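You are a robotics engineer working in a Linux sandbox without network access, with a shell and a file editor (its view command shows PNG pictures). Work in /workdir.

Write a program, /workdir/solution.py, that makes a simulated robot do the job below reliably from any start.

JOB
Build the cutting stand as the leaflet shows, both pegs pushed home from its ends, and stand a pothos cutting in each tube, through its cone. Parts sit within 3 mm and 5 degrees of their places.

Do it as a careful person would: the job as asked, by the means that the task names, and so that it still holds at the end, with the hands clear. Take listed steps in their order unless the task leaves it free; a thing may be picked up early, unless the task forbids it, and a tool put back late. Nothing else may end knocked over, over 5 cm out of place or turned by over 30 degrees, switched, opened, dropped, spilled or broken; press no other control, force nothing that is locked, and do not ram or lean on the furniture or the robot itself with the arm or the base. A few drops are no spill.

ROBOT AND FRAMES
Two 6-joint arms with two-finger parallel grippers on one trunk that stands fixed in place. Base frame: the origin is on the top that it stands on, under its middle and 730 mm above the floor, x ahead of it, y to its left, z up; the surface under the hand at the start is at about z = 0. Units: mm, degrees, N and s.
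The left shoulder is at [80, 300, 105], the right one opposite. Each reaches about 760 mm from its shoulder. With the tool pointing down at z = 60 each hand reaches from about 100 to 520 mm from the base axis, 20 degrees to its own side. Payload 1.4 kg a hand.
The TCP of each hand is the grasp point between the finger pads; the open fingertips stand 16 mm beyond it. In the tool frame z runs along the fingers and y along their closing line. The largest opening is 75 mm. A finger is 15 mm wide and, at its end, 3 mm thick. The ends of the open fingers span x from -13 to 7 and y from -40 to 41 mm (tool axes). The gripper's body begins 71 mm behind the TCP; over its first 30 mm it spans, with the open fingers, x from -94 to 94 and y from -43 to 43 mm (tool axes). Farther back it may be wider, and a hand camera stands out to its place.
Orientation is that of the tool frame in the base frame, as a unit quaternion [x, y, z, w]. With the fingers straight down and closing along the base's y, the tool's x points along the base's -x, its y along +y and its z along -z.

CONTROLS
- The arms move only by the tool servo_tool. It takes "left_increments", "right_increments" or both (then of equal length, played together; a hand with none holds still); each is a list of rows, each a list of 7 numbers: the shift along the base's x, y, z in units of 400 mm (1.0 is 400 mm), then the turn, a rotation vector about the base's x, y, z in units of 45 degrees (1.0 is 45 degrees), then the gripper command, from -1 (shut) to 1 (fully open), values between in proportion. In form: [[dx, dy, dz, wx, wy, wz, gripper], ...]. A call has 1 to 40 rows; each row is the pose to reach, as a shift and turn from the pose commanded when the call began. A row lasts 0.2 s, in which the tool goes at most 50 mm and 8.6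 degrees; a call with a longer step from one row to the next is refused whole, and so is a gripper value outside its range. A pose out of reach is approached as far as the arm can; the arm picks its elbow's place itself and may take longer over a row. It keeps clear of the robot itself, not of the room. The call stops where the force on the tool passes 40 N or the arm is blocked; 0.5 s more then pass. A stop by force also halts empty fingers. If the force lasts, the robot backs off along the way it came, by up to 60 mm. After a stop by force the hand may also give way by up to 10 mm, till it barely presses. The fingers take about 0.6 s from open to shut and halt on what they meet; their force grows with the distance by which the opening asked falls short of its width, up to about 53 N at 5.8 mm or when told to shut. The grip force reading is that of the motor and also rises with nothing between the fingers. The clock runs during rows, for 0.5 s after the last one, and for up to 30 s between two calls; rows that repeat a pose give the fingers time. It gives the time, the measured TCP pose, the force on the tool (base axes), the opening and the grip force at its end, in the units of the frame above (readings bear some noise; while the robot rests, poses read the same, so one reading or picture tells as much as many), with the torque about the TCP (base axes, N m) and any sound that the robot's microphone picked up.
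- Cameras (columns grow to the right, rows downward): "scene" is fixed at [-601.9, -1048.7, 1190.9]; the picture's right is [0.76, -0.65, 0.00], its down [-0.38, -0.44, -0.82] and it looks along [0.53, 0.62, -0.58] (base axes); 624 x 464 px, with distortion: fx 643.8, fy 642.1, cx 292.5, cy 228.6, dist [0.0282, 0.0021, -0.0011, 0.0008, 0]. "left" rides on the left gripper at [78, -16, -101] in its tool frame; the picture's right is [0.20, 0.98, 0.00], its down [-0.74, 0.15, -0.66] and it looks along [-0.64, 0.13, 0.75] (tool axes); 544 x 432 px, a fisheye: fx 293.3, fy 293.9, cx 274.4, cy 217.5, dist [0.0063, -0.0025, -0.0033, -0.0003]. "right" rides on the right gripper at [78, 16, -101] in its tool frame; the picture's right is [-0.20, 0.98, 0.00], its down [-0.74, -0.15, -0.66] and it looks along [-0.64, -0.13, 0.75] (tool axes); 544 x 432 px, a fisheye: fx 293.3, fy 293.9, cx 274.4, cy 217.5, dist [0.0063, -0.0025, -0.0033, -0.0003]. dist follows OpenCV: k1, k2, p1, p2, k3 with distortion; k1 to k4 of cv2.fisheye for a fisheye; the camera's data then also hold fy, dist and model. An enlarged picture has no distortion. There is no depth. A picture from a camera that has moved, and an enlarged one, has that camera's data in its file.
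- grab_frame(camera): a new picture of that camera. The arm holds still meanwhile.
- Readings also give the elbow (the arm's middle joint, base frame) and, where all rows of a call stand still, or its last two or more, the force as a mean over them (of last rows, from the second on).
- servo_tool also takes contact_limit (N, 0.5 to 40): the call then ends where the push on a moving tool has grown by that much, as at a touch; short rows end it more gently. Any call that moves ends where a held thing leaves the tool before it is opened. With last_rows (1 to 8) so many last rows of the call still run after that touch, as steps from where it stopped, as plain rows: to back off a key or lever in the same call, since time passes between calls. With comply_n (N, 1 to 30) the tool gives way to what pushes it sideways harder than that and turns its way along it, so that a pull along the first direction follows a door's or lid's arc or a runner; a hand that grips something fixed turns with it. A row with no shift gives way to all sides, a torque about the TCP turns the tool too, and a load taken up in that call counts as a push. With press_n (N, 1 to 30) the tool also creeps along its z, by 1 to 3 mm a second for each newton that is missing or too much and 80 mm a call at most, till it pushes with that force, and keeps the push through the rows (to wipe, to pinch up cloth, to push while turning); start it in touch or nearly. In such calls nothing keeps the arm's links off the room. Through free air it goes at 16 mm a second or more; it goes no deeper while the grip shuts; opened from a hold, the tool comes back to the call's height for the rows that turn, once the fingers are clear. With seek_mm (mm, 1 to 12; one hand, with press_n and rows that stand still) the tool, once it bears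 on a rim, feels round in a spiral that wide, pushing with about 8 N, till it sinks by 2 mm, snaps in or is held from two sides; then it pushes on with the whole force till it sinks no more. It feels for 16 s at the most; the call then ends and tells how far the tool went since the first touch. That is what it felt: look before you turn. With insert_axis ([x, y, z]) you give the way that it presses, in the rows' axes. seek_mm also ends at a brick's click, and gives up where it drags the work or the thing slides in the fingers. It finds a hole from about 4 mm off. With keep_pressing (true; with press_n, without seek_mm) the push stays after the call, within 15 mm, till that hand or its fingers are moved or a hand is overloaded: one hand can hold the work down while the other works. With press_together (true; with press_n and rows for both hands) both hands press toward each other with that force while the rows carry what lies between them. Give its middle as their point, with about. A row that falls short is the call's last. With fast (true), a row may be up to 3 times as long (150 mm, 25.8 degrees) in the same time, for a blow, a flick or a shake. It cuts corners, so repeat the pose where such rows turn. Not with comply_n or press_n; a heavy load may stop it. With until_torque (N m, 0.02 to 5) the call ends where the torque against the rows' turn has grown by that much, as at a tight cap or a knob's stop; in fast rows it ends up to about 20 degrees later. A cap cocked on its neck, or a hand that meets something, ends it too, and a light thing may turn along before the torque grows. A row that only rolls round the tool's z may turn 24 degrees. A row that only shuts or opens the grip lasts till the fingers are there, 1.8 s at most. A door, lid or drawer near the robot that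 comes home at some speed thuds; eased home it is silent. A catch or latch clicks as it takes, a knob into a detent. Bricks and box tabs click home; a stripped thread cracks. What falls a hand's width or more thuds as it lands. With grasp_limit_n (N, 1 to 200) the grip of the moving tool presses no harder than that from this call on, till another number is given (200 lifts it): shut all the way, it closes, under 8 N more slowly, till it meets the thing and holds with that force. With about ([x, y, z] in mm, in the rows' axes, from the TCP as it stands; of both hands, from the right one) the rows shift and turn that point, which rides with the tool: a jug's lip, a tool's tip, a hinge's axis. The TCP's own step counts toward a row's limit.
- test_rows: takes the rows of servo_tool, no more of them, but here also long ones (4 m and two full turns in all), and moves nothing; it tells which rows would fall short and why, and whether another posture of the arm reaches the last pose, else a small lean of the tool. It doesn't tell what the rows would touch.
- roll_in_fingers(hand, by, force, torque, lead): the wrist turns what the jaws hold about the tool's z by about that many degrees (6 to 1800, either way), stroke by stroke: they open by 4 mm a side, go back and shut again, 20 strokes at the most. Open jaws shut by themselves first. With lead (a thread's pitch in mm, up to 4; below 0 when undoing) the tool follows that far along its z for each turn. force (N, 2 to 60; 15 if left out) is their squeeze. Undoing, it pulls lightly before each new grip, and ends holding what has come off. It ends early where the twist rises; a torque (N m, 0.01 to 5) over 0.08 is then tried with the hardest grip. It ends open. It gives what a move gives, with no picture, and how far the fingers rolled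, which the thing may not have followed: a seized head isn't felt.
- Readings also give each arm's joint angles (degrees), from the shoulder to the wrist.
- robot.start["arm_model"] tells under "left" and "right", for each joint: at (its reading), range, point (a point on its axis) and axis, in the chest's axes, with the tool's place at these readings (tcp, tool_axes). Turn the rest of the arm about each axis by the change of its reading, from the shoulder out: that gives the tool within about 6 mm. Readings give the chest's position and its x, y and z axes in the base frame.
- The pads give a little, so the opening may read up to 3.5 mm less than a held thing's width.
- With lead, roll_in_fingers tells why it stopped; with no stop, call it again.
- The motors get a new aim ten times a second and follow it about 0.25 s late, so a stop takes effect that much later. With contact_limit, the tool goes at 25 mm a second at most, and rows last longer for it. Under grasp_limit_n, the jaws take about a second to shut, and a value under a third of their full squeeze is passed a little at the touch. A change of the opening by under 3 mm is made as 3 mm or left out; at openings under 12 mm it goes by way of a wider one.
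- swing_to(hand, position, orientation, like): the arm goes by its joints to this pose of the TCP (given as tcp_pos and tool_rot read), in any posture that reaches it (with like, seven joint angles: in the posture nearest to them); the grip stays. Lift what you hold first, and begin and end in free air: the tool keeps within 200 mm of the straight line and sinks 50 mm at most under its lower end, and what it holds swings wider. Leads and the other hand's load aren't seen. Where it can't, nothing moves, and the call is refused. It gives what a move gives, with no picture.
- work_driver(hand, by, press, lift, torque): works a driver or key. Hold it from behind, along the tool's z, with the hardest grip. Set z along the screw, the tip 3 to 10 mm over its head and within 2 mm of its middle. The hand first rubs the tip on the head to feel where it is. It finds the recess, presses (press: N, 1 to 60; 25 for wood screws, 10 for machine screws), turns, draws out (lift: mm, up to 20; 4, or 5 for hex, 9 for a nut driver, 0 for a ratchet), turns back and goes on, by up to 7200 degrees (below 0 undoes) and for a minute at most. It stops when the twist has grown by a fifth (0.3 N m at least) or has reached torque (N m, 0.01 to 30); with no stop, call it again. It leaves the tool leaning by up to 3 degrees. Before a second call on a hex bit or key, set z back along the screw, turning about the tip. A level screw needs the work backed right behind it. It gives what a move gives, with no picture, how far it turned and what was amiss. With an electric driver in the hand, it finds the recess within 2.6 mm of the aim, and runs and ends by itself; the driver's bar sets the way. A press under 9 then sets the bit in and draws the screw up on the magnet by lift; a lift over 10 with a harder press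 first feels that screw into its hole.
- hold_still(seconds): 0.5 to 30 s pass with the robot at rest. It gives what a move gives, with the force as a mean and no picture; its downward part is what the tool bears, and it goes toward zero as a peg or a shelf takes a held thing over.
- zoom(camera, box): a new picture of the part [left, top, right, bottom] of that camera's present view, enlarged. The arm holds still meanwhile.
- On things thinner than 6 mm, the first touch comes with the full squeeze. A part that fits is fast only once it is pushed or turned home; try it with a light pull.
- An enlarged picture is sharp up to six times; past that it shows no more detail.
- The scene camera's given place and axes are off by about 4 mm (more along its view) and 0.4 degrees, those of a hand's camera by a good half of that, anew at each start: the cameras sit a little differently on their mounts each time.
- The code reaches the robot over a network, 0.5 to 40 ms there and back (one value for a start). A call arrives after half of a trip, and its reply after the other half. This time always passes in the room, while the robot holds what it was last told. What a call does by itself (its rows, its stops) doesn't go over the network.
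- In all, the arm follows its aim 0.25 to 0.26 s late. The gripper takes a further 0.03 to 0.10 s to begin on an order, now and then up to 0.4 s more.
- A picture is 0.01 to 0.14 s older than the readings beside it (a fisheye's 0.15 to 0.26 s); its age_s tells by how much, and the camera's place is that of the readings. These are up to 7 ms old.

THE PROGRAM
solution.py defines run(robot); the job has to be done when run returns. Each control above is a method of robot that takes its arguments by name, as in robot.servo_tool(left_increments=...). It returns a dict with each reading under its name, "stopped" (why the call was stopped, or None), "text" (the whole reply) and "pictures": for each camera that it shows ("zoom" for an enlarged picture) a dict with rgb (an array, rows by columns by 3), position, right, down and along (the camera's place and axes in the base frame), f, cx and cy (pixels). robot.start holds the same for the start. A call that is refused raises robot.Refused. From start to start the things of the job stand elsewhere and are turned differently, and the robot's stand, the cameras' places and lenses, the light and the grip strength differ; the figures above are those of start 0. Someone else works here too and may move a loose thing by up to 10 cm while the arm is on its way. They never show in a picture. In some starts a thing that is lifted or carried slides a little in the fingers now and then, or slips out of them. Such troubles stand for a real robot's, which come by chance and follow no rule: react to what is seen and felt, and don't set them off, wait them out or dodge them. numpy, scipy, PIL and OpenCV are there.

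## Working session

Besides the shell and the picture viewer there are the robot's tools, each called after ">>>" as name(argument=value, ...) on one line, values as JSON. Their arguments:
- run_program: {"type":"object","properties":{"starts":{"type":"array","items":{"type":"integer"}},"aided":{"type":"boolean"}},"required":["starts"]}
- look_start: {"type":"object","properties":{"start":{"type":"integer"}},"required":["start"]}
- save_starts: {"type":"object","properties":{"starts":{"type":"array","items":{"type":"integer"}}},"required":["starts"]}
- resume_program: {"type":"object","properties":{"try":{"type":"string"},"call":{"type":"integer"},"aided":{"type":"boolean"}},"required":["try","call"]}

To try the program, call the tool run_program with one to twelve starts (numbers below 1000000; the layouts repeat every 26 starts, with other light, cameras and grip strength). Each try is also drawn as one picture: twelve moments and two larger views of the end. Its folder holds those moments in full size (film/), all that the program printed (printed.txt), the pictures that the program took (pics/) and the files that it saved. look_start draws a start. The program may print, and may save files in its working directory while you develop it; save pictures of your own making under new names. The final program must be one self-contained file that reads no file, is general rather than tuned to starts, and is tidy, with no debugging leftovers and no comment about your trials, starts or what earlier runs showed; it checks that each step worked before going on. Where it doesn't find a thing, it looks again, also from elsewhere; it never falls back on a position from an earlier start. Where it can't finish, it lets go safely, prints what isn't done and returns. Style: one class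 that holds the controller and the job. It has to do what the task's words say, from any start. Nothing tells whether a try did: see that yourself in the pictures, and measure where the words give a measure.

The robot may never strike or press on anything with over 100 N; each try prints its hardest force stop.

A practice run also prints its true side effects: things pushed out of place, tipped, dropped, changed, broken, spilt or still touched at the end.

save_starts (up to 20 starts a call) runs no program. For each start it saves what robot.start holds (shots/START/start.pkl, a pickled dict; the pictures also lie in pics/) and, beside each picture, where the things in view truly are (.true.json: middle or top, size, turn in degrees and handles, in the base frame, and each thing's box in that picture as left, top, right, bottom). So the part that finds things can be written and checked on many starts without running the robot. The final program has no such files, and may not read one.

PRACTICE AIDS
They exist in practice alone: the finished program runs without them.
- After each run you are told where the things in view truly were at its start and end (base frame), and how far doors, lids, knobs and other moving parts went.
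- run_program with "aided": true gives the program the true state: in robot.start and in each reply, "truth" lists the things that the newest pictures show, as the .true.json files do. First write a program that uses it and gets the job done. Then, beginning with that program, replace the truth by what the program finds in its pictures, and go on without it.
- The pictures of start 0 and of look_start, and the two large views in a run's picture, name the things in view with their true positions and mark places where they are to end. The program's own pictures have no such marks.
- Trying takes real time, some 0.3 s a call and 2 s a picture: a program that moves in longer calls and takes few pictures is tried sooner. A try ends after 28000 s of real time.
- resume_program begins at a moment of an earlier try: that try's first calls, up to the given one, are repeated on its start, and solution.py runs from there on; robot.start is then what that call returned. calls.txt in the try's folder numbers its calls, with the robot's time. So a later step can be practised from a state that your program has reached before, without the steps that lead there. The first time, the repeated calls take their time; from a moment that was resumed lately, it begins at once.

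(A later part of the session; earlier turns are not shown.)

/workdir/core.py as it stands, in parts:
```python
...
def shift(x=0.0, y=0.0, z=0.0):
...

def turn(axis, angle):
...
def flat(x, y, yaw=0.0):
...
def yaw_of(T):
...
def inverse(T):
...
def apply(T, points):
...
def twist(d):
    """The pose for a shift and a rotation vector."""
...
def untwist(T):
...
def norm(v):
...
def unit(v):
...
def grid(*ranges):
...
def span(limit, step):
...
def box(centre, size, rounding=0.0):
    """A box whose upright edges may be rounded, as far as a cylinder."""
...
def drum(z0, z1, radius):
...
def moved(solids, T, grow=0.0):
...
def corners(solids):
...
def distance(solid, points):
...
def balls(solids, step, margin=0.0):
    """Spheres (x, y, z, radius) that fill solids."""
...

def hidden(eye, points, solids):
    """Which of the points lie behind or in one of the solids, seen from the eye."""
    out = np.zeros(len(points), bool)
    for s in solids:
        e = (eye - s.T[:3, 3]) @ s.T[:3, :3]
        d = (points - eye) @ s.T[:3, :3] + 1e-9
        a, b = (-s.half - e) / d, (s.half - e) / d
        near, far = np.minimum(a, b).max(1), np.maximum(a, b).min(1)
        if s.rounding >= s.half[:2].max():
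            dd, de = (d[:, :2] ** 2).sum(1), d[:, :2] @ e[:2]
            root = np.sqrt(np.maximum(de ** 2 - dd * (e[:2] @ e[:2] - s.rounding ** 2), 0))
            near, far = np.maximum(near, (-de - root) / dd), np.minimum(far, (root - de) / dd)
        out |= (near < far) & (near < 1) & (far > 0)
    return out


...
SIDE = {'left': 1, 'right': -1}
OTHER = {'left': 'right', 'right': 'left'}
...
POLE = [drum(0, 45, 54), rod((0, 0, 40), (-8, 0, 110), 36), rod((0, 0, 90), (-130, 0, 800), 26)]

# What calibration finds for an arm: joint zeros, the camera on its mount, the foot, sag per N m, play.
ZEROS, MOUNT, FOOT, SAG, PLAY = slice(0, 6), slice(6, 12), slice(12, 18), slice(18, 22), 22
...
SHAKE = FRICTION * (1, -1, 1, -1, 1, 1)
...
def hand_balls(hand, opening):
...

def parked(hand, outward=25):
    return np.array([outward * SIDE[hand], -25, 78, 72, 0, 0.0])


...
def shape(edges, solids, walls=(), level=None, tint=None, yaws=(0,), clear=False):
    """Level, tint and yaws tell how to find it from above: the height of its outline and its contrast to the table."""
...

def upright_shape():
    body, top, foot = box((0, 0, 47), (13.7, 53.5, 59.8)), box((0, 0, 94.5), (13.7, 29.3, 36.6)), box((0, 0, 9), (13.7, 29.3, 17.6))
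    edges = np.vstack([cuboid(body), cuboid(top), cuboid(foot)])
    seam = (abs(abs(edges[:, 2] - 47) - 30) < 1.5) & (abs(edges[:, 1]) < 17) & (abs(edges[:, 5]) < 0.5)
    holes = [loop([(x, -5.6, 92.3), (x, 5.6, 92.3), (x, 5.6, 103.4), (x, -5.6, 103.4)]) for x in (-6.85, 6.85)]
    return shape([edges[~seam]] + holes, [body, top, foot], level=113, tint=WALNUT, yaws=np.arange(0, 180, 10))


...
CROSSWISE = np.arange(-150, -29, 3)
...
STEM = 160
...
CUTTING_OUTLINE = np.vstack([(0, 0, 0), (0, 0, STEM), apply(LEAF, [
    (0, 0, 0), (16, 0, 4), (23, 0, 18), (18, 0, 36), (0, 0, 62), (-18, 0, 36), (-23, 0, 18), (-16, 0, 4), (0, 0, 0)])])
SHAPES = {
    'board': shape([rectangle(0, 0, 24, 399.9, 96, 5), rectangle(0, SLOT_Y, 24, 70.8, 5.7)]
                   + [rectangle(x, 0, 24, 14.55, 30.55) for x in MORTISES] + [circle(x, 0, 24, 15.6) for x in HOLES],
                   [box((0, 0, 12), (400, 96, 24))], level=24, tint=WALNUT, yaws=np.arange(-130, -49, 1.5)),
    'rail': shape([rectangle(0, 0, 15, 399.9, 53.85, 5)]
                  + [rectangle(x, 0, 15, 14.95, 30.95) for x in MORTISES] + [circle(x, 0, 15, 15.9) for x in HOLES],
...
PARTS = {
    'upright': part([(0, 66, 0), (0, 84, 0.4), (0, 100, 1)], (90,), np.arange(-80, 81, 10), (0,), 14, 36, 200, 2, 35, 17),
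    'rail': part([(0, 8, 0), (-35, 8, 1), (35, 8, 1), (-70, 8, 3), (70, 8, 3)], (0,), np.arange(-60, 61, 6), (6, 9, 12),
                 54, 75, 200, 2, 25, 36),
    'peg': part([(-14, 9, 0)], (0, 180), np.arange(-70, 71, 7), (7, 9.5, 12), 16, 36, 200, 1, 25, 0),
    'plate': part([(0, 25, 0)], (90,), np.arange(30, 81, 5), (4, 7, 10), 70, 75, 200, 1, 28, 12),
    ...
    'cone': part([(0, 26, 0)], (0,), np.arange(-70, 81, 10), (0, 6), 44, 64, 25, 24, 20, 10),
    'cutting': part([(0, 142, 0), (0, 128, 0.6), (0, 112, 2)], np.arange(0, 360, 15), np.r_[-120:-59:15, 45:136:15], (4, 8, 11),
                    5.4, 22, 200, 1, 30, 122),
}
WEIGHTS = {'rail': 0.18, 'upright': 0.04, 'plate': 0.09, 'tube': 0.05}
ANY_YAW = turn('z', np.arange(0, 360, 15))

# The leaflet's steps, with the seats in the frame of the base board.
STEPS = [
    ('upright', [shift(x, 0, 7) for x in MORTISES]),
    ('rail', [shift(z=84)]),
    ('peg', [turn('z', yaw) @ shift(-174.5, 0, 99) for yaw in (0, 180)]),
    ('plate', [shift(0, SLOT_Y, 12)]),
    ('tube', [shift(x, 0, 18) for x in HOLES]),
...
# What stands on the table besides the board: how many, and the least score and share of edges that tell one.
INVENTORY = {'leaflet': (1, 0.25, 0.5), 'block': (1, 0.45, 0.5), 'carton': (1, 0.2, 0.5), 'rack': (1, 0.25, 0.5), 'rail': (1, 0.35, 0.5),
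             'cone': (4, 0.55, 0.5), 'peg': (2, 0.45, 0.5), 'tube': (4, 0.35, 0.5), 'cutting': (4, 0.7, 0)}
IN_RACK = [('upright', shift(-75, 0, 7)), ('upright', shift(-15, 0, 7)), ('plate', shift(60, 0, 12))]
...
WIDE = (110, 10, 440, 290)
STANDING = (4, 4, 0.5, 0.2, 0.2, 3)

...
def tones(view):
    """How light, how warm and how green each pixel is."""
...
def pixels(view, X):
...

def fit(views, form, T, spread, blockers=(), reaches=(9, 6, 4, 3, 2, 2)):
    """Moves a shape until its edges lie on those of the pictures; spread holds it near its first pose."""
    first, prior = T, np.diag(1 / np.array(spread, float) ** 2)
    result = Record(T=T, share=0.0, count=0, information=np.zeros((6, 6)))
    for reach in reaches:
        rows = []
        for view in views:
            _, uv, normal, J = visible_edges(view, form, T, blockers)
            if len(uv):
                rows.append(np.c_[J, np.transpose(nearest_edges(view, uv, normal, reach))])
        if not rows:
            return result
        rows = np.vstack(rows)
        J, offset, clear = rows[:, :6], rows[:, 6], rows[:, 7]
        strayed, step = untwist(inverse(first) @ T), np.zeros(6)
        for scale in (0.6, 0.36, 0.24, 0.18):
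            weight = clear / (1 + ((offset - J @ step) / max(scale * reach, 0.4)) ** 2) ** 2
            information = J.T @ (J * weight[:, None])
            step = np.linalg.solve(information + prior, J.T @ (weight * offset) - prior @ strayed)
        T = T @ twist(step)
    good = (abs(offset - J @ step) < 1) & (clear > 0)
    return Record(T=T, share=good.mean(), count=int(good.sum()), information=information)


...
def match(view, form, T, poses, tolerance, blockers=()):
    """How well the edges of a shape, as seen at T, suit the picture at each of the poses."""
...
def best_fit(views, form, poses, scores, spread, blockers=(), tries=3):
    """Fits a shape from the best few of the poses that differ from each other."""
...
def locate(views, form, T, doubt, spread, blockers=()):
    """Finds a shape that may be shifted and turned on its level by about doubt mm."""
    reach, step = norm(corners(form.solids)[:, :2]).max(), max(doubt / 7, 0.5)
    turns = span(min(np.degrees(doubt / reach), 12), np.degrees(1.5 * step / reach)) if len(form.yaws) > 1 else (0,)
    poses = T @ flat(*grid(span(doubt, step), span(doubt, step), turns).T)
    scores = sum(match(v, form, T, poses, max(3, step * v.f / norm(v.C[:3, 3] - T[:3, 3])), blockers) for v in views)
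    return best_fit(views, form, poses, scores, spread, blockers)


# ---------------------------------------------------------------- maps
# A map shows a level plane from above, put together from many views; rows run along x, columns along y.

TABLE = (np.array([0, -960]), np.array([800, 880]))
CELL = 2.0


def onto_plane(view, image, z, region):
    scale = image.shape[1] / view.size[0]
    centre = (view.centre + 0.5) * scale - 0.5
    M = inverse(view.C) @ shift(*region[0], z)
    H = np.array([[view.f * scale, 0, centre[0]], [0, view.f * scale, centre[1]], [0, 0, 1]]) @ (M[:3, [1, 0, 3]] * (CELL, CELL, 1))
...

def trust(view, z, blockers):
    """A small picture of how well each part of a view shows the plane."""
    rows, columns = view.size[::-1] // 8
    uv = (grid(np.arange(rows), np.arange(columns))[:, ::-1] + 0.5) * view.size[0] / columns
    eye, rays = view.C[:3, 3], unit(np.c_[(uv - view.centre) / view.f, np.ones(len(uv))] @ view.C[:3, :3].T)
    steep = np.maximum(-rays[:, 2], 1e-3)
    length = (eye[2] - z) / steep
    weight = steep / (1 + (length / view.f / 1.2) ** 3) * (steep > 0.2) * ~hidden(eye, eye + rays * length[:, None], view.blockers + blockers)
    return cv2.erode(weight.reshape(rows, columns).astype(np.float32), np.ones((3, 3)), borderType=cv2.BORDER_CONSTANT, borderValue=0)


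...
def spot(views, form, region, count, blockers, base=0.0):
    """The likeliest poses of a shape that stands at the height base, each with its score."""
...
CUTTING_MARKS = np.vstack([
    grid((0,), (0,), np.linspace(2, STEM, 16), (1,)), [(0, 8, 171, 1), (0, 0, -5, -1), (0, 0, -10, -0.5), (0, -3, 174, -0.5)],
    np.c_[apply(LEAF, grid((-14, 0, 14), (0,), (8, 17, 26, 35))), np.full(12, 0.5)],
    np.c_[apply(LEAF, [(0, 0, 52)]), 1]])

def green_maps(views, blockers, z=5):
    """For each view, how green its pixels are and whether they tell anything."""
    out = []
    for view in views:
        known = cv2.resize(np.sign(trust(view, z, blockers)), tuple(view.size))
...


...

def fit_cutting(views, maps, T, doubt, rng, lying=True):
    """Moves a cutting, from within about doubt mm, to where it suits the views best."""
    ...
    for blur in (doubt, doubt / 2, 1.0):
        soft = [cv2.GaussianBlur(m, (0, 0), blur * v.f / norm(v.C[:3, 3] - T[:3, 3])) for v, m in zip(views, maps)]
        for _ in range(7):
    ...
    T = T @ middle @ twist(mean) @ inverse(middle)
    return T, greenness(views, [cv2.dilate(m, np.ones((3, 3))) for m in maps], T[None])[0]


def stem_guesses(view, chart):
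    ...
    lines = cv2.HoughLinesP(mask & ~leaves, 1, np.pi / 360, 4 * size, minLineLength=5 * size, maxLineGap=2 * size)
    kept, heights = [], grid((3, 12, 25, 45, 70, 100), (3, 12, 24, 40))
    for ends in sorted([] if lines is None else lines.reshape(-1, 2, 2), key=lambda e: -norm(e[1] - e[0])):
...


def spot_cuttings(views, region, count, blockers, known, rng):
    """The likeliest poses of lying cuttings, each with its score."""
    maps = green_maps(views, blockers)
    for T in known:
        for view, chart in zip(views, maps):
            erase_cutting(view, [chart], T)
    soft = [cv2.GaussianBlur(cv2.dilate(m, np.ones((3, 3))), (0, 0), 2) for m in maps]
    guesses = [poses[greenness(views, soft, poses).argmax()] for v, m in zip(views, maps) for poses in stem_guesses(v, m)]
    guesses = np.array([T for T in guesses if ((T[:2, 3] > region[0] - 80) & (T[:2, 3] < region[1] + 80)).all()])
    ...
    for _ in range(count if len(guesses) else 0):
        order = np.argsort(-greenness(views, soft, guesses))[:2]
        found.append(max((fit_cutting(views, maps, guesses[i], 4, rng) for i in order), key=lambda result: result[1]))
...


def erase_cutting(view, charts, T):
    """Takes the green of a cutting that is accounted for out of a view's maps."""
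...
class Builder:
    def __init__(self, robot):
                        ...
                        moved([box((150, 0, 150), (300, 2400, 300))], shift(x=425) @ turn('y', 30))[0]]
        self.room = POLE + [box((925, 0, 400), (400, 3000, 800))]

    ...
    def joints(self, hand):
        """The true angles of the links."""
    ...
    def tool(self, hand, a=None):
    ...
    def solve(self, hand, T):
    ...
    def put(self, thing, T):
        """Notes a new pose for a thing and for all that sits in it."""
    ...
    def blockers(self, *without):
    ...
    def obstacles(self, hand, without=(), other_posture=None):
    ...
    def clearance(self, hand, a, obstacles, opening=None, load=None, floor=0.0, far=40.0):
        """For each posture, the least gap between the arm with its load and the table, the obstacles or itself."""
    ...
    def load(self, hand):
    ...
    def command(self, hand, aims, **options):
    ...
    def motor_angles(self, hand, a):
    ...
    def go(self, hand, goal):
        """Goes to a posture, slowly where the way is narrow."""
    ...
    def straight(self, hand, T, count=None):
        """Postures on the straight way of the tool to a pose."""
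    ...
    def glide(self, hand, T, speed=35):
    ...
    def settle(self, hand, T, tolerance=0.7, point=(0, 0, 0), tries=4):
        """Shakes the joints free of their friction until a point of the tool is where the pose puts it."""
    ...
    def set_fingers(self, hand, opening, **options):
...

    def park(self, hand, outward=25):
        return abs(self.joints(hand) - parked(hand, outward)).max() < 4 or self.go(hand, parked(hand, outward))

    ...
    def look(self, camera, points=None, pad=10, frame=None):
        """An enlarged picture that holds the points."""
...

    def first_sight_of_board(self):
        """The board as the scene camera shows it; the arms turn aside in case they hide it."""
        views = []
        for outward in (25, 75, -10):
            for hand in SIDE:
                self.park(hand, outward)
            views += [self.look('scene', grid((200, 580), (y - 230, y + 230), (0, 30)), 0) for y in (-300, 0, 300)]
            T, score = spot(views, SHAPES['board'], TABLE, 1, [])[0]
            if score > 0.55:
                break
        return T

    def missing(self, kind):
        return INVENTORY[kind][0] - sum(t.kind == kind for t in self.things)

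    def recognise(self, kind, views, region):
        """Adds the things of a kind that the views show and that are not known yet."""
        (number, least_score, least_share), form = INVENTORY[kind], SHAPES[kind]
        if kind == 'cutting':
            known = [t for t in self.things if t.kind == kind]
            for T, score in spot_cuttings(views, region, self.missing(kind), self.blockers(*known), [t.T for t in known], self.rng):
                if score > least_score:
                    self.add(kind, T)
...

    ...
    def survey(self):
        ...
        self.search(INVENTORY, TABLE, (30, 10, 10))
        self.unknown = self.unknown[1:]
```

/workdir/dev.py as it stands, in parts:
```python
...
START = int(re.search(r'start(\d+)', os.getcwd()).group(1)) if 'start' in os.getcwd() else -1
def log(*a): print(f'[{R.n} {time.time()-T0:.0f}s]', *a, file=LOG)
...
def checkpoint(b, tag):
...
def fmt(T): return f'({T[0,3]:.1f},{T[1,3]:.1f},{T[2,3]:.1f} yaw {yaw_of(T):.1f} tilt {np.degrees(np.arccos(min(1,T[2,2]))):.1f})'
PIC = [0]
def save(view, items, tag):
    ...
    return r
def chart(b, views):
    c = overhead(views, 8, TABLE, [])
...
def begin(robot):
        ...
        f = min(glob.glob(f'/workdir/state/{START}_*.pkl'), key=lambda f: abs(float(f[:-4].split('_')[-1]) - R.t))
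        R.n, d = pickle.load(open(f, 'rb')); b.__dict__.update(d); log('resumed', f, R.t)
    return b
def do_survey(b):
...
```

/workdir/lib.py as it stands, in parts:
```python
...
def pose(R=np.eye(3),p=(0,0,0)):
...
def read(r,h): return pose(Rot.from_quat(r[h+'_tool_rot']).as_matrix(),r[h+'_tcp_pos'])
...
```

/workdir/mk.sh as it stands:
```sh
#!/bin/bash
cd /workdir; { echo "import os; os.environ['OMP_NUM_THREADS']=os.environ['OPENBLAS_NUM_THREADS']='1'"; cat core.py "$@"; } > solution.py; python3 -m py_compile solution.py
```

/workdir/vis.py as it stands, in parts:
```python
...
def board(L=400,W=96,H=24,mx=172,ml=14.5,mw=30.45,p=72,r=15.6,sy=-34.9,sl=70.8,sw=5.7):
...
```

View /workdir/tmp/o.png

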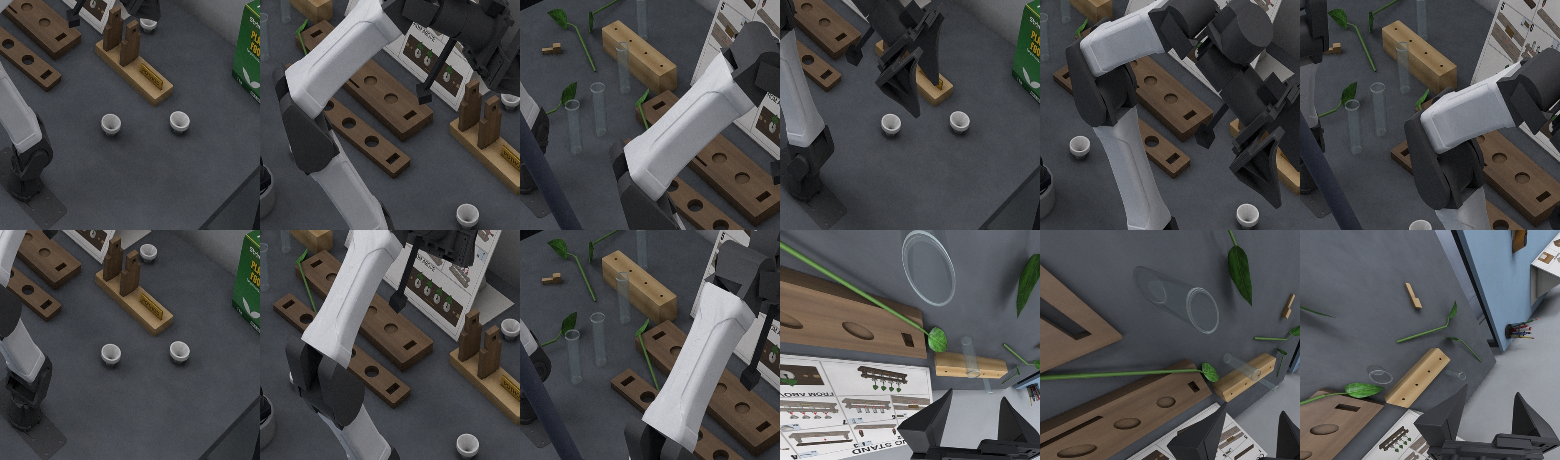

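```bash
cd /workdir && python3 - <<'E'
s=open('core.py').read()
def rep(a,b,n=1):
    global s
    assert s.count(a)>=1,a
    s=s.replace(a,b)
rep('''def hidden(eye, points, solids):
    """Which of the points lie behind or in one of the solids, seen from the eye."""
    out = np.zeros(len(points), bool)
''','''def free_share(eye, points, solids):
    """The share of the way from the eye to each point that lies before the first solid."""
    out = np.ones(len(points))
''')
rep('''        out |= (near < far) & (near < 1) & (far > 0)
    return out
''','''        out = np.where((near < far) & (far > 0), np.minimum(out, near), out)
    return out


def hidden(eye, points, solids):
    return free_share(eye, points, solids) < 1
''')
rep('''def trust(view, z, blockers):
    """A small picture of how well each part of a view shows the plane."""
    rows, columns = view.size[::-1] // 8
    uv = (grid(np.arange(rows), np.arange(columns))[:, ::-1] + 0.5) * view.size[0] / columns
    eye, rays = view.C[:3, 3], unit(np.c_[(uv - view.centre) / view.f, np.ones(len(uv))] @ view.C[:3, :3].T)
''','''def coarse_rays(view):
    """The lines of sight through every eighth pixel, and the shape of their picture."""
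    rows, columns = view.size[::-1] // 8
    uv = (grid(np.arange(rows), np.arange(columns))[:, ::-1] + 0.5) * view.size[0] / columns
    return unit(np.c_[(uv - view.centre) / view.f, np.ones(len(uv))] @ view.C[:3, :3].T), (rows, columns)


def trust(view, z, blockers):
    """A small picture of how well each part of a view shows the plane."""
    eye, (rays, size) = view.C[:3, 3], coarse_rays(view)
''')
rep("weight.reshape(rows, columns)","weight.reshape(size)")
a=s.index("def green_maps");b=s.index("def fit_cutting")
s=s[:a]+'''def green_maps(views, blockers, printed):
    """For each view, how green its pixels are and how far they see. Printed things have green of their own."""
    out = []
    for view in views:
        eye, (rays, size) = view.C[:3, 3], coarse_rays(view)
        depth = 1000 * free_share(eye, eye + 1000 * rays, view.blockers + blockers)
        depth[hidden(eye, eye + 1000 * rays, printed) | (eye[2] + 1000 * rays[:, 2] > 0)] = 0
        depth = cv2.resize(cv2.erode(depth.reshape(size).astype(np.float32), np.ones((3, 3))), tuple(view.size), interpolation=cv2.INTER_NEAREST)
        out.append(cv2.merge([np.clip(10 * tones(view)[..., 2] - 0.4, 0, 1) * (depth > 0), depth]))
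    return out


def softened(chart, blur, grow=3):
    return cv2.merge([cv2.GaussianBlur(cv2.dilate(chart[..., 0], np.ones((grow, grow))), (0, 0), blur), chart[..., 1]])


def greenness(views, maps, poses):
    """How well a cutting at each of the poses suits the views."""
    points, green, weight = apply(poses, CUTTING_MARKS[:, :3]), 0.1, 0.3
    for view, chart in zip(views, maps):
        X = apply(inverse(view.C), points)
        found = cv2.remap(chart, pixels(view, X).astype(np.float32), None, cv2.INTER_LINEAR)
        seen = found[..., 1] > norm(X)
        green, weight = green + found[..., 0] * seen, weight + seen
    return green / weight @ CUTTING_MARKS[:, 3] / CUTTING_MARKS[:, 3].clip(0).sum()


'''+s[b:]
rep("soft = [cv2.GaussianBlur(m, (0, 0), blur * v.f / norm(v.C[:3, 3] - T[:3, 3])) for v, m in zip(views, maps)]","soft = [softened(m, blur * v.f / norm(v.C[:3, 3] - T[:3, 3]), 1) for v, m in zip(views, maps)]")
rep("greenness(views, [cv2.dilate(m, np.ones((3, 3))) for m in maps], T[None])[0]","greenness(views, [softened(m, 0.3) for m in maps], T[None])[0]")
rep("grid((3, 12, 25, 45, 70, 100), (3, 12, 24, 40))","grid((3, 12, 25, 45, 60, 80, 100), (3, 12, 24, 40, 55))")
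rep('''def spot_cuttings(views, region, count, blockers, known, rng):
    """The likeliest poses of lying cuttings, each with its score."""
    maps = green_maps(views, blockers)
    for T in known:
        for view, chart in zip(views, maps):
            erase_cutting(view, [chart], T)
    soft = [cv2.GaussianBlur(cv2.dilate(m, np.ones((3, 3))), (0, 0), 2) for m in maps]
''','''def spot_cuttings(views, maps, region, count, rng):
    """The likeliest poses of lying cuttings, each with its score."""
    soft = [softened(m, 2) for m in maps]
''')
rep("order = np.argsort(-greenness(views, soft, guesses))[:2]","order = np.argsort(-greenness(views, soft, guesses))[:3]")
rep('''        if kind == 'cutting':
            known = [t for t in self.things if t.kind == kind]
            for T, score in spot_cuttings(views, region, self.missing(kind), self.blockers(*known), [t.T for t in known], self.rng):
''','''        if kind == 'cutting':
            for T, score in spot_cuttings(views, self.greens(views), region, self.missing(kind), self.rng):
''')
rep('''    def recognise(self''','''    def greens(self, views, wanted=None):
        """The green in the views, without that of the known cuttings other than the wanted one."""
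        cuttings = [t for t in self.things if t.kind == 'cutting']
        printed = [s for t in self.things if t.kind in ('leaflet', 'carton') for s in moved(SHAPES[t.kind].solids[:1], t.T, 3)]
        maps = green_maps(views, self.blockers(*cuttings), printed)
        for thing in cuttings:
            for view, chart in zip(views, maps) if thing is not wanted else ():
                erase_cutting(view, [chart], thing.T)
        return maps

    def recognise(self''')
a=s.index("    def first_sight_of_board");b=s.index("    def missing")
s=s[:a]+'''    def first_sight_of_board(self):
        """The board as the scene camera shows it; the right arm bows aside in case it hides the board."""
        views, form = [], SHAPES['board']
        self.park('left')
        for posture in (parked('right'), (-95, 25, 60, 60, 0, 0), (-50, 30, 60, 45, 0, 0)):
            self.go('right', np.array(posture, float))
            views += [self.look('scene', grid((200, 580), (y - 230, y + 230), (0, 30)), 0) for y in (-300, 0, 300)]
            guesses = [(score, locate(views, form, T, 8, (8, 8, 8, 0.4, 0.4, 3))) for T, score in spot(views, form, TABLE, 4, [])]
            score, found = max(guesses, key=lambda guess: guess[0] * guess[1].share)
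            if score > 0.55 and found.share > 0.7:
                break
        return flat(*found.T[:2, 3], yaw_of(found.T))

'''+s[b:]
rep("""'carton': (1, 0.2, 0.5), 'rack': (1, 0.25, 0.5), 'rail': (1, 0.35, 0.5),
             'cone': (4, 0.55, 0.5), 'peg': (2, 0.45, 0.5), 'tube': (4, 0.35, 0.5),""","""'carton': (1, 0.2, 0.45), 'rail': (1, 0.35, 0.6), 'rack': (1, 0.28, 0.4),
             'cone': (4, 0.55, 0.4), 'peg': (2, 0.45, 0.4), 'tube': (4, 0.35, 0.45),""")
rep("""    def park(self, hand, outward=25):
        return abs(self.joints(hand) - parked(hand, outward)).max() < 4 or self.go(hand, parked(hand, outward))""","""    def park(self, hand):
        return abs(self.joints(hand) - parked(hand)).max() < 4 or self.go(hand, parked(hand))""")
rep("def parked(hand, outward=25):\n    return np.array([outward * SIDE[hand], -25, 78, 72, 0, 0.0])","def parked(hand):\n    return np.array([25 * SIDE[hand], -25, 78, 72, 0, 0.0])")

s+='''
    # ------------------------------------------------------------ planning

    def access(self, hand, thing, T, turns, usable, rise, hosts, ignored=()):
        """For each grip: what it costs to hold the thing at T, or so turned, and to raise it; and how the open hand comes and goes."""
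        part, form = PARTS[thing.kind], SHAPES[thing.kind]
        grip, turned = grid(np.flatnonzero(usable), np.arange(len(turns))).T
        poses = T @ turns[turned] @ part.grips[grip]
        others = self.obstacles(hand, [thing, *hosts, *ignored], parked(OTHER[hand]))
        fingers = hand_balls(hand, part.opening)

        def cost_at(poses):
            _, first, back = np.unique(poses.reshape(-1, 16).round(1) + 0, axis=0, return_index=True, return_inverse=True)
            a = self.solve(hand, poses[first])
            slack, cost = self.slack(hand, a), np.full(len(a), np.inf)
            i = np.flatnonzero((slack > 2.5) & (apply(poses[first], fingers[:, :3])[..., 2].min(1) > 1))
            i = i[self.clearance(hand, a[i], self.solids(hosts), part.opening, far=3) > 1]
            gap = self.clearance(hand, a[i], others, part.opening, floor=-20, far=20)
            cost[i] = np.where(gap > 3, 12 / np.maximum(gap, 1) + 8 / slack[i] + 0.01 * abs(a[i, 4]), np.inf)
            return cost[back.ravel()]

        def clear_of_thing(local):
            points = apply(local, fingers[:, :3]).reshape(-1, 3)
            return (np.min([distance(s, points) for s in form.solids], 0).reshape(len(local), -1) - fingers[:, 3]).min(1) > 1

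        cost = np.zeros(len(poses))
        for height in np.linspace(0, rise, int(rise / 45) + 2):
            i = np.flatnonzero(np.isfinite(cost))
            cost[i] = np.maximum(cost[i], cost_at(shift(z=height) @ poses[i])) if len(i) else 0
        ways = unit(np.array([0, 0.5, 1])[:, None, None] * (0, 0, 1) - np.array([1, 0.5, 0])[:, None, None] * poses[:, :3, 2])
        extra = np.tile(np.where(np.isfinite(cost), 0, np.inf), (3, 1))
        for way, trouble in zip(ways, extra):
            for back in (0, HOVER / 3, HOVER * 2 / 3, HOVER):
                i = np.flatnonzero(np.isfinite(trouble))
                if len(i):
                    away = shift(*(back * way[i]).T) @ poses[i]
                    trouble[i] += np.where(clear_of_thing(inverse(T @ turns[turned[i]]) @ away), cost_at(away) / 6 if back else 0, np.inf)
        cost += extra.min(0)
        out = Record(cost=np.full(len(usable), np.inf), turn=np.zeros((len(usable), 4, 4)), way=np.zeros((len(usable), 3)))
        order = np.argsort(-cost)
        out.cost[grip[order]], out.turn[grip[order]] = cost[order], turns[turned[order]]
        out.way[grip[order]] = ways[extra.argmin(0)[order], order]
        return out

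    def ways_to_take(self, thing, T, hosts, ignored=(), usable=None):
        part = PARTS[thing.kind]
        usable = usable or {hand: np.ones(len(part.grips), bool) for hand in SIDE}
        return {hand: self.access(hand, thing, T, part.symmetry, usable[hand], part.lift, hosts, ignored) for hand in SIDE}

    def ways_to_seat(self, thing, seat, ignored=(), usable=None):
        part = PARTS[thing.kind]
        usable = usable or {hand: np.ones(len(part.grips), bool) for hand in SIDE}
        turns = ANY_YAW if thing.kind == 'cutting' else part.symmetry
        T = self.board.T @ seat @ shift(x=-PEG_LEFT_OUT * (thing.kind == 'peg'))
        hosts = [t for t in self.things if t.seat is not None and t.kind != 'cutting'] + [self.board]
        return {hand: self.access(hand, thing, T, turns, usable[hand], part.entry + 14, hosts, ignored) for hand in SIDE}

    def best_move(self, thing, takes, leaves):
        """The best hand and grip for both ends of a move; None if no grip serves both."""
        part, moves = PARTS[thing.kind], []
        for hand in SIDE:
            take, leave = takes[hand], leaves[hand]
            cost = part.cost + take.cost + leave.cost
            i = cost.argmin()
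            moves.append(Record(cost=cost[i], hand=hand, thing=thing, grip=part.grips[i], take_turn=take.turn[i], way_in=take.way[i],
                                leave_turn=leave.turn[i], way_out=leave.way[i], seat=None, place=None))
        move = min(moves, key=lambda m: m.cost)
        return move if np.isfinite(move.cost) else None

    def free_places(self, thing, count, apart=0):
        """Poses in which a thing could lie or stand on the bare table, the roomiest first, at least so far apart from the board."""
        n = 500
        poses = flat(*self.rng.uniform((150, -620, 0), (560, 620, 360), (n, 3)).T) @ resting(thing.kind, thing.T)
        body = balls(SHAPES[thing.kind].solids, 14)
        points = apply(poses, body[:, :3]).reshape(-1, 3)
        feet = [s for arm in self.arms.values() for s in moved([drum(0, 100, 75)], arm.foot)]
        solids = self.room + feet + self.solids([t for t in self.things if t is not thing])
        solids += moved(SHAPES['board'].solids, self.board.T, apart)
        room = (np.min([distance(s, points) for s in solids], 0).reshape(n, -1) - body[:, 3]).min(1)
        far = norm(poses[:, :2, 3] - (330, 0 if not apart else thing.T[1, 3]))
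        order = np.argsort(far / 8 - np.minimum(room, 60))
        return poses[order[room[order] > 15][:count]]

    def plan(self, thing, seat, ignored=(), relay=True):
        """The next move on a thing's way to its seat: there, or to a place from which a hand can take it there."""
        def usable(*ways):
            return {hand: np.any([np.isfinite(w[hand].cost) for w in ways], 0) for hand in SIDE}

        takes = self.ways_to_take(thing, thing.T, [thing.host] if thing.host else [], ignored)
        move = self.best_move(thing, takes, self.ways_to_seat(thing, seat, ignored, usable(takes)))
        if move:
            move.seat = seat
        if move or not relay or not any(u.any() for u in usable(takes).values()):
            return move
        leaves, moves = self.ways_to_seat(thing, seat, ignored), []
        for T in self.free_places(thing, 40) if any(u.any() for u in usable(leaves).values()) else ():
            halts = self.ways_to_take(thing, T, [], ignored, usable(takes, leaves))
            first, second = self.best_move(thing, takes, halts), self.best_move(thing, halts, leaves)
            if first and second:
                first.place, first.cost = T, first.cost + second.cost
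                moves.append(first)
            if len(moves) == 3:
                break
        return min(moves, key=lambda m: m.cost, default=None)
'''
rep("WEIGHTS =","HOVER = 48\nPEG_LEFT_OUT = 8\nWEIGHTS =")
rep('''# The leaflet's steps''','''
def resting(kind, T):
    """How a part is set down on the table. A cutting keeps its roll and lies as low as it can."""
    if kind != 'cutting':
        return np.eye(4)
    roll = np.degrees(np.arctan2(T[2, 1], -T[2, 0]))
    poses = turn('y', np.arange(45, 135)) @ turn('z', -roll) @ shift(z=-STEM / 2)
    heights = apply(poses, CUTTING_OUTLINE)[..., 2]
    i = (-heights.min(1)).argmin()
    return shift(z=4 - heights[i].min()) @ poses[i]


# The leaflet's steps''')
rep("""(0, 8, 171, 1)""","(0, 8, 171, 1)")
rep("'rail': part([(0, 8, 0), (-35, 8, 1), (35, 8, 1), (-70, 8, 3), (70, 8, 3)]","'rail': part([(0, 8, 0), (-35, 8, 1), (35, 8, 1), (-70, 8, 3), (70, 8, 3)]")
open('core.py','w').write(s)
E
cat > tmp/pl.py <<'E'
import time
from ds import *
def state(f):
    b=Builder.__new__(Builder);b.__dict__.update(pickle.load(open(glob.glob(f'/workdir/state/{f}*.pkl')[0],'rb'))[1]);return b
def desc(b,m):
    if m is None: return 'NONE'
    P=PARTS[m.thing.kind];G=m.grip;T=m.thing.T@m.take_turn@G
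    return f"{m.hand} cost {m.cost:.1f} {'seat' if m.seat is not None else 'RELAY '+str(m.place[:2,3].round())} tcp {G[:3,3].round()} lean {np.degrees(np.arccos(-G[2,2])):.0f} a {b.solve(m.hand,T).round()} in {m.way_in.round(1)} out {m.way_out.round(1)}"
if __name__=='__main__':
  for f in sys.argv[1:]:
    b=state(f+'_');print('start',f)
    for kind,seats in STEPS:
        for seat in seats:
            t0=time.time();L=[t for t in b.things if t.kind==kind and t.seat is None]
            if not L: continue
            t=L[0];m=b.plan(t,seat);print(kind,t.T[:3,3].round(),desc(b,m),f'{time.time()-t0:.1f}s')
            t.T=b.board.T@seat;t.seat=seat;t.host=b.board
E
cd tmp; export OMP_NUM_THREADS=1 OPENBLAS_NUM_THREADS=1; python3 pl.py 9 > a.txt 2>&1 & python3 pl.py 3 > b.txt 2>&1; wait; cat a.txt b.txt
```

```text
start 9
upright [ 514. -360.    6.] right cost 3.8 seat tcp [ 0.  0. 66.] lean 60 a [-11.  10. 127. -15. -12.  -7.] in [-0.5 -0.   0.9] out [-0.9  0.1  0.5] 0.2s
upright [ 516. -420.    6.] right cost 2.8 seat tcp [ 0.  0. 66.] lean 30 a [-17.  29.  83.  40.  -9. -17.] in [-0.5 -0.   0.9] out [0. 0. 1.] 0.2s
rail [287. -49.  -1.] right cost 5.3 seat tcp [-4.  0. 19.] lean 18 a [ 46.  14. 114.  40. -13. -42.] in [0. 0. 1.] out [-0.  -0.3  1. ] 0.3s
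peg [ 450. -334.   -0.] NONE 0.0s
peg [498. 471.   0.] left cost 10.5 RELAY [264. -92.] tcp [-10.  -0.  20.] lean 21 a [ 20.  45.  68.  56. -18. -53.] in [-0.1 -0.3  0.9] out [0. 0. 1.] 0.9s
plate [ 520. -495.   11.] right cost 4.3 seat tcp [-0. -6. 29.] lean 55 a [-30.  24. 111.  -4. -26. -21.] in [0. 0. 1.] out [-0.5  0.1  0.9] 0.1s
tube [412. 223.  -0.] left cost 2.6 seat tcp [-1.  0. 99.] lean 50 a [-11. -11. 133.   9.   3.   2.] in [0. 0. 1.] out [-0.6  0.5  0.6] 1.1s
tube [346. 222.  -0.] right cost 2.5 seat tcp [-1.  0. 98.] lean 70 a [ 61.  31.  98. -19.   1.   1.] in [-0.5 -0.8  0.3] out [0. 0. 1.] 1.6s
tube [343. 500.   0.] left cost 2.8 seat tcp [-1.  0. 99.] lean 50 a [ 37. -14. 136.  10.   5.   5.] in [0. 0. 1.] out [-0.5  0.6  0.6] 1.0s
tube [428. 342.   0.] left cost 2.9 seat tcp [-1.  0. 98.] lean 60 a [ 10. -13. 142.  -8.   8.   5.] in [0. 0. 1.] out [-0.5  0.7  0.5] 1.0s
cone [180. -78.   0.] left cost 2.5 seat tcp [ 0.  0. 26.] lean 40 a [-71.   9. 126.   6.   3.   2.] in [-0.1  0.3  0.9] out [-0.5  0.4  0.8] 1.8s
cone [ 413. -535.   -0.] right cost 2.4 seat tcp [ 0.  0. 26.] lean 50 a [-35.  11. 130. -10.  -3.  -3.] in [0. 0. 1.] out [-0.6 -0.5  0.6] 0.8s
cone [ 155. -223.   -0.] left cost 2.8 seat tcp [ 0.  0. 26.] lean 50 a [-77.  31. 101.  -1.  11.   8.] in [0.  0.8 0.6] out [-0.5  0.6  0.6] 0.6s
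cone [ 248. -545.   -0.] right cost 2.5 seat tcp [ 0.  0. 26.] lean 30 a [-53.  -3. 134.  20.  -4.  -8.] in [0. 0. 1.] out [-0.5 -0.2  0.9] 1.1s
cutting [593. 249.   3.] left cost 5.5 seat tcp [ -8.   8. 142.] lean 90 a [ 17.  64.  43.  43.  23. -50.] in [-0.6  0.2  0.8] out [-0.6  0.4  0.7] 0.2s
cutting [243.   9.   1.] right cost 4.1 seat tcp [ -8.   2. 142.] lean 90 a [ 76.  47.  61.  62.   6. -28.] in [-0.1 -0.1  1. ] out [-0.8 -0.6 -0. ] 0.6s
cutting [371. 184.   3.] left cost 3.9 seat tcp [ -8.   2. 142.] lean 90 a [ 11.   2. 128.  43.  -5. -89.] in [0. 0. 1.] out [-0.8  0.6 -0. ] 0.5s
cutting [663. 348.   1.] left cost 3.9 seat tcp [ -1.  -4. 142.] lean 90 a [-8. 48. 62. 50. 16. 99.] in [-0.3  0.3  0.9] out [0. 0. 1.] 0.6s
start 3
upright [ 503. -547.    7.] right cost 3.6 seat tcp [ 0.  0. 66.] lean 50 a [-36.  28.  94.  17. -28. -28.] in [-0.8 -0.   0.6] out [0. 0. 1.] 0.2s
upright [ 506. -607.    6.] right cost 3.3 seat tcp [ 0.  0. 66.] lean 50 a [-42.  37.  79.  25. -32. -33.] in [-0.8 -0.   0.6] out [0. 0. 1.] 0.2s
rail [ 221. -406.    1.] right cost 9.5 seat tcp [-64.   0.  18.] lean 30 a [-46.   8. 136.  57. -22.  49.] in [-0.1 -0.5  0.9] out [0. 0. 1.] 0.4s
peg [260.  33.  -0.] right cost 6.3 seat tcp [-8.  0. 20.] lean 28 a [ 75.  27. 106.  44.  26. -97.] in [-0.5  0.1  0.9] out [ 0.  -0.5  0.9] 0.2s
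peg [ 433. -627.   -0.] NONE 0.1s
plate [ 511. -682.   11.] right cost 4.5 seat tcp [-0. -6. 29.] lean 55 a [-49.  50.  67.  24. -40. -37.] in [-0.5 -0.   0.9] out [-0.5 -0.   0.9] 0.1s
tube [128. -43.   0.] right cost 2.7 seat tcp [-1.  0. 99.] lean 40 a [ 74. -28. 138.  30.  -2.  -0.] in [0. 0. 1.] out [-0.6 -0.2  0.8] 1.6s
tube [ 192. -119.    0.] right cost 2.8 seat tcp [-1.  0. 99.] lean 40 a [ 56. -38. 143.  37.   6.   9.] in [0. 0. 1.] out [-0.6 -0.2  0.8] 1.7s
tube [416. 253.  -0.] right cost 3.0 seat tcp [-1.  0. 98.] lean 60 a [56. 51. 58. 12. -4. -1.] in [-0.4 -0.7  0.5] out [0. 0. 1.] 1.0s
tube [647. 282.  -0.] left cost 5.3 RELAY [225. -52.] tcp [-1.  0. 98.] lean 60 a [-2. 32. 88. -0. -2. -1.] in [-0.9 -0.   0.5] out [0. 0. 1.] 2.2s
cone [ 348. -747.   -0.] right cost 2.7 seat tcp [ 0.  0. 26.] lean 50 a [-53.  33.  99.   1.  18.  14.] in [-0.2  0.7  0.6] out [-0.7 -0.2  0.6] 0.5s
cone [ 297. -671.   -0.] right cost 2.4 seat tcp [ 0.  0. 26.] lean 50 a [-56.  14. 126. -10.   4.   2.] in [0. 0. 1.] out [-0.7 -0.2  0.6] 0.7s
cone [ 690. -536.   -0.] NONE 0.0s
cone [ 367. -545.    0.] right cost 2.5 seat tcp [ 0.  0. 26.] lean 40 a [-40.  10. 126.   6.  -6.  -8.] in [-0.3  0.2  0.9] out [-0.6  0.1  0.8] 0.7s
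cutting [395. -30.   5.] NONE 0.1s
cutting [ 274. -173.    3.] NONE 0.0s
cutting [452.  -9.   5.] right cost 6.9 seat tcp [ -8.   8. 142.] lean 90 a [ 58.  64.  40.  53.  25. -40.] in [-0.6 -0.1  0.8] out [-0.7 -0.   0.7] 0.3s
cutting [ 76. 109.   0.] NONE 0.0s
```

```bash
cd /workdir && python3 - <<'E'
s=open('core.py').read()
def rep(a,b,n=1):
    global s
    assert s.count(a)>=1,a
    s=s.replace(a,b)
rep("self.room = POLE + [box((925, 0, 400), (400, 3000, 800))]","self.room = POLE + [moved(WALL, shift(x=705))[0]]")
rep("# What calibration finds","WALL = [box((200, 0, 400), (400, 3000, 800))]\n\n# What calibration finds")
rep("        self.unknown = self.unknown[1:]\n","        self.unknown = self.unknown[1:]\n        self.room = POLE + moved(WALL, shift(x=max(705, corners(self.solids(self.things))[:, 0].max())))\n")
rep("[(0, 142, 0), (0, 128, 0.6), (0, 112, 2)]","[(0, 142, 0), (0, 128, 0.6), (0, 112, 2), (0, 85, 3), (0, 55, 4)]")
rep('''def fit(views, form, T, spread, blockers=(), reaches=(9, 6, 4, 3, 2, 2)):
    """Moves a shape until its edges lie on those of the pictures; spread holds it near its first pose."""
    first, prior = T, np.diag(1 / np.array(spread, float) ** 2)
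''','''def fit(views, form, T, spread, blockers=(), reaches=(9, 6, 4, 3, 2, 2)):
    """Moves a shape until its edges lie on those of the pictures; spread holds it near its first pose."""
    first, prior = T, np.diag(1 / np.array(spread, float) ** 2)
''')
rep('''def upright_shape():''','''def joined(members):
    """One shape of several, each with its pose."""
    out = shape([np.c_[apply(T, form.edges[:, :3]), form.edges[:, 3:] @ T[:3, :3].T] for form, T in members],
                [s for form, T in members for s in moved(form.solids, T)], yaws=CROSSWISE)
    out.opaque = [s for form, T in members for s in moved(form.opaque, T)]
    return out


def upright_shape():''')
rep('''    return best_fit(views, form, poses, scores, spread, blockers)


# ---------------------------------------------------------------- maps''','''    return best_fit(views, form, poses, scores, spread, blockers)


def locate_held(view, form, tool, grip, doubt, blockers):
    """Finds a shape that may have slid and turned between the fingers by about doubt mm; gives its pose in the tool frame."""
    held, step = joined([(form, grip)]), doubt / 7
    x, z, angle = grid(span(doubt, step), span(doubt, step), span(doubt, step * 1.4)).T
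    poses = tool @ shift(x, 0, z) @ turn('y', angle)
    found = best_fit([view], held, poses, match(view, held, tool, poses, max(3, step * view.f / 150), blockers), SLIDING, blockers)
    found.T = inverse(tool) @ found.T @ grip
    return found


# ---------------------------------------------------------------- maps''')
rep("STANDING = (4, 4, 0.5, 0.2, 0.2, 3)","STANDING, SLIDING = (4, 4, 0.5, 0.2, 0.2, 3), (1.5, 0.4, 1.5, 0.5, 2, 0.5)")
s+='''
    # ------------------------------------------------------------ checking by eye

    def find_again(self, hand, thing, doubt=7):
        """Looks at a thing from where the hand is and notes where exactly it stands."""
        form = SHAPES[thing.kind]
        view = self.look(hand, corners(self.solids([thing])), 18)
        found = locate([view], form, thing.T, doubt, LOOSE if thing.host else STANDING, self.blockers(thing))
        if found.share > 0.45 and found.count > 25:
            self.put(thing, found.T)
            return True
        return False

    def stand(self):
        return [self.board] + [t for t in self.things if t.seat is not None and t.kind != 'cutting']

    def find_stand(self, hand, seat, doubt=5):
        """Looks at the stand round a seat and notes where exactly it stands."""
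        stand = self.stand()
        form = joined([(SHAPES[t.kind], inverse(self.board.T) @ t.T) for t in stand])
        points = grid(np.clip(seat[0, 3] + np.array([-110, 110]), -200, 200), (-48, 48), (24, corners(form.solids)[:, 2].max()))
        view = self.look(hand, apply(self.board.T, points))
        found = locate([view], form, self.board.T, doubt, STANDING, self.blockers(*stand))
        if found.share > 0.5 and found.count > 60:
            self.put(self.board, found.T)
            return True
        return False

    def check_grip(self, hand, doubt=4):
        """Looks at what the hand holds and notes how it sits between the fingers."""
        arm = self.arms[hand]
        view = self.look(hand, corners(self.solids([arm.held])), 12)
        found = locate_held(view, SHAPES[arm.held.kind], self.tool(hand), arm.grip, doubt, self.blockers(arm.held))
        if found.share > 0.45 and found.count > 25:
            arm.grip, arm.held.T = found.T, self.tool(hand) @ found.T
            return True
        return False

    # ------------------------------------------------------------ handling

    def holds(self, hand, kind):
        return -4.5 < self.arms[hand].opening - PARTS[kind].width < 2.5

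    def take(self, move):
        hand, thing = move.hand, move.thing
        arm, part = self.arms[hand], PARTS[thing.kind]

        def grasp(back=0):
            return shift(*(back * move.way_in)) @ thing.T @ move.take_turn @ move.grip

        self.park(OTHER[hand])
        self.set_fingers(hand, part.opening)
        if not self.go(hand, self.solve(hand, grasp(HOVER))):
            raise RuntimeError(f'no way to the {thing.kind}')
        self.settle(hand, grasp(HOVER), tries=1)
        if not self.find_again(hand, thing):
            return False
        self.glide(hand, grasp(20))
        self.settle(hand, grasp(20), 1.5, tries=2)
        self.glide(hand, grasp(), 25)
        self.settle(hand, grasp(), 1.0, tries=2)
        self.set_fingers(hand, 0, grasp_limit_n=part.force)
        if not self.holds(hand, thing.kind):
            return False
        off = untwist(inverse(self.tool(hand)) @ grasp()) * (1, 0, 1, 0, 1, 0)
        arm.held, arm.grip, thing.host = thing, twist(off) @ inverse(move.grip), None
        self.glide(hand, shift(z=part.lift) @ self.tool(hand))
        return self.holds(hand, thing.kind)
'''
rep("STANDING, SLIDING = (4, 4, 0.5, 0.2, 0.2, 3), ","STANDING, LOOSE, SLIDING = (4, 4, 0.5, 0.2, 0.2, 3), (4, 4, 0.7, 1.5, 1.5, 3), ")
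open('core.py','w').write(s)
s=open('dev.py').read()
s=s.replace("def chart(",'''_held = locate_held
def locate_held(view, form, tool, grip, doubt, blockers):
    r = _held(view, form, tool, grip, doubt, blockers); save(view, [(form, tool @ r.T, blockers)], f'held {r.share:.2f}')
    log('held', f'pic {PIC[0]} share {r.share:.2f} n {r.count}', 'slid', untwist(r.T @ inverse(grip)))
    return r
def wrap(name, show):
    f = getattr(Builder, name)
    def g(self, *a, **k):
        r = f(self, *a, **k); m = show(self, r, *a, **k)
        if m is not None: log(name, m)
        return r
    setattr(Builder, name, g)
wrap('settle', lambda b, r, h, T, tolerance=.7, point=(0, 0, 0), **k: f'{r} {apply(b.tool(h), point) - apply(T, point)} rot {untwist(b.tool(h) @ inverse(T))[3:]}')
wrap('set_fingers', lambda b, r, h, o, **k: f'{h} {o} -> {b.arms[h].opening} force {b.reply[h + "_finger_force"]}')
wrap('go', lambda b, r, h, a: None if r else f'FAILED {h} {a}')
def desc(b, m):
    if m is None: return 'NONE'
    G = m.grip; T = m.thing.T @ m.take_turn @ G
    return f"{m.hand} cost {m.cost:.1f} {'seat' if m.seat is not None else 'RELAY ' + fmt(m.place)} tcp {G[:3,3].round()} lean {np.degrees(np.arccos(-G[2,2])):.0f} a {b.solve(m.hand,T).round()} in {m.way_in.round(1)} out {m.way_out.round(1)}"
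wrap('plan', lambda b, r, t, *a, **k: f'{t.kind}{t.serial} {fmt(t.T)} {desc(b, r)}')
def chart(''')
s=s.replace("b.__dict__.update(d); log","b.__dict__.update(d); b.room = POLE + moved(WALL, shift(x=max(705, corners(b.solids(b.things))[:, 0].max()))); log")
open('dev.py','w').write(s)
E
cat > dev_x.py <<'E'
def run(robot):
    b = begin(robot)
    try:
        do_survey(b)
        seat = STEPS[0][1][1]; t = [t for t in b.things if t.kind == 'upright'][0]
        m = b.plan(t, seat); h = m.hand; arm = b.arms[h]
        assert b.take(m)
        goal = lambda z=0: shift(z=z) @ b.board.T @ seat @ m.leave_turn @ inverse(arm.grip)
        assert b.go(h, b.solve(h, goal(31)))
        checkpoint(b, 'over')
        rng = np.random.default_rng(START)
        for k in range(14):
            b.settle(h, goal(31), tries=1); assert b.check_grip(h, 6); assert b.find_stand(h, seat)
            a = rng.uniform(0, 6.3); off = (0, 0, 1.5, 3)[k // 2 % 4] * np.array([np.cos(a), np.sin(a)])
            g = lambda z: shift(*off) @ goal(z)
            b.glide(h, g(21)); b.settle(h, g(20), .5, arm.grip[:3, 3])
            def where(): return untwist(inverse(b.board.T @ seat @ m.leave_turn) @ t.T)
            if k % 2:
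                b.command(h, np.tile(arm.read + arm.spring, (2, 1)), press_n=10, seek_mm=4, insert_axis=[0, 0, -1])
                log('RESULT seek', off, where(), b.reply[h + '_contact_force'])
            else:
                for z in (11, 3, -6):
                    aim = b.motor_angles(h, b.straight(h, g(z), 16)); sh = np.r_[np.full(12, 2.5), 2, 1.5, 1, 0] * (-1) ** np.arange(16)
                    b.command(h, aim + sh[:, None] * SHAKE); log('RESULT own', z, off, where(), b.reply[h + '_contact_force'])
                    if where()[2] > z + 5: break
            b.glide(h, shift(z=31 - where()[2]) @ b.tool(h), 25)
    except Exception: log(traceback.format_exc()); print('crash')
E
./mk.sh dev.py dev_x.py; cat > sheet.py <<'E'
import sys,glob,cv2,numpy as np
d=sorted(glob.glob(f'/workdir/runs/*{sys.argv[1]}'))[-1];size=int(sys.argv[2]);F=[]
for a in sys.argv[3:]:
    r=[int(x) for x in a.split('-')]
    for n in range(r[0],r[-1]+1): F+=glob.glob(f'{d}/v{n:03d}_*.jpg')
I=[cv2.resize(cv2.imread(f),(size,size),interpolation=cv2.INTER_AREA) for f in F];c=min(len(I),1650//size)
while len(I)%c: I.append(I[0]*0)
cv2.imwrite('/workdir/tmp/o.png',np.vstack([np.hstack(I[i:i+c]) for i in range(0,len(I),c)]))
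E
```

```text
(no output)
```

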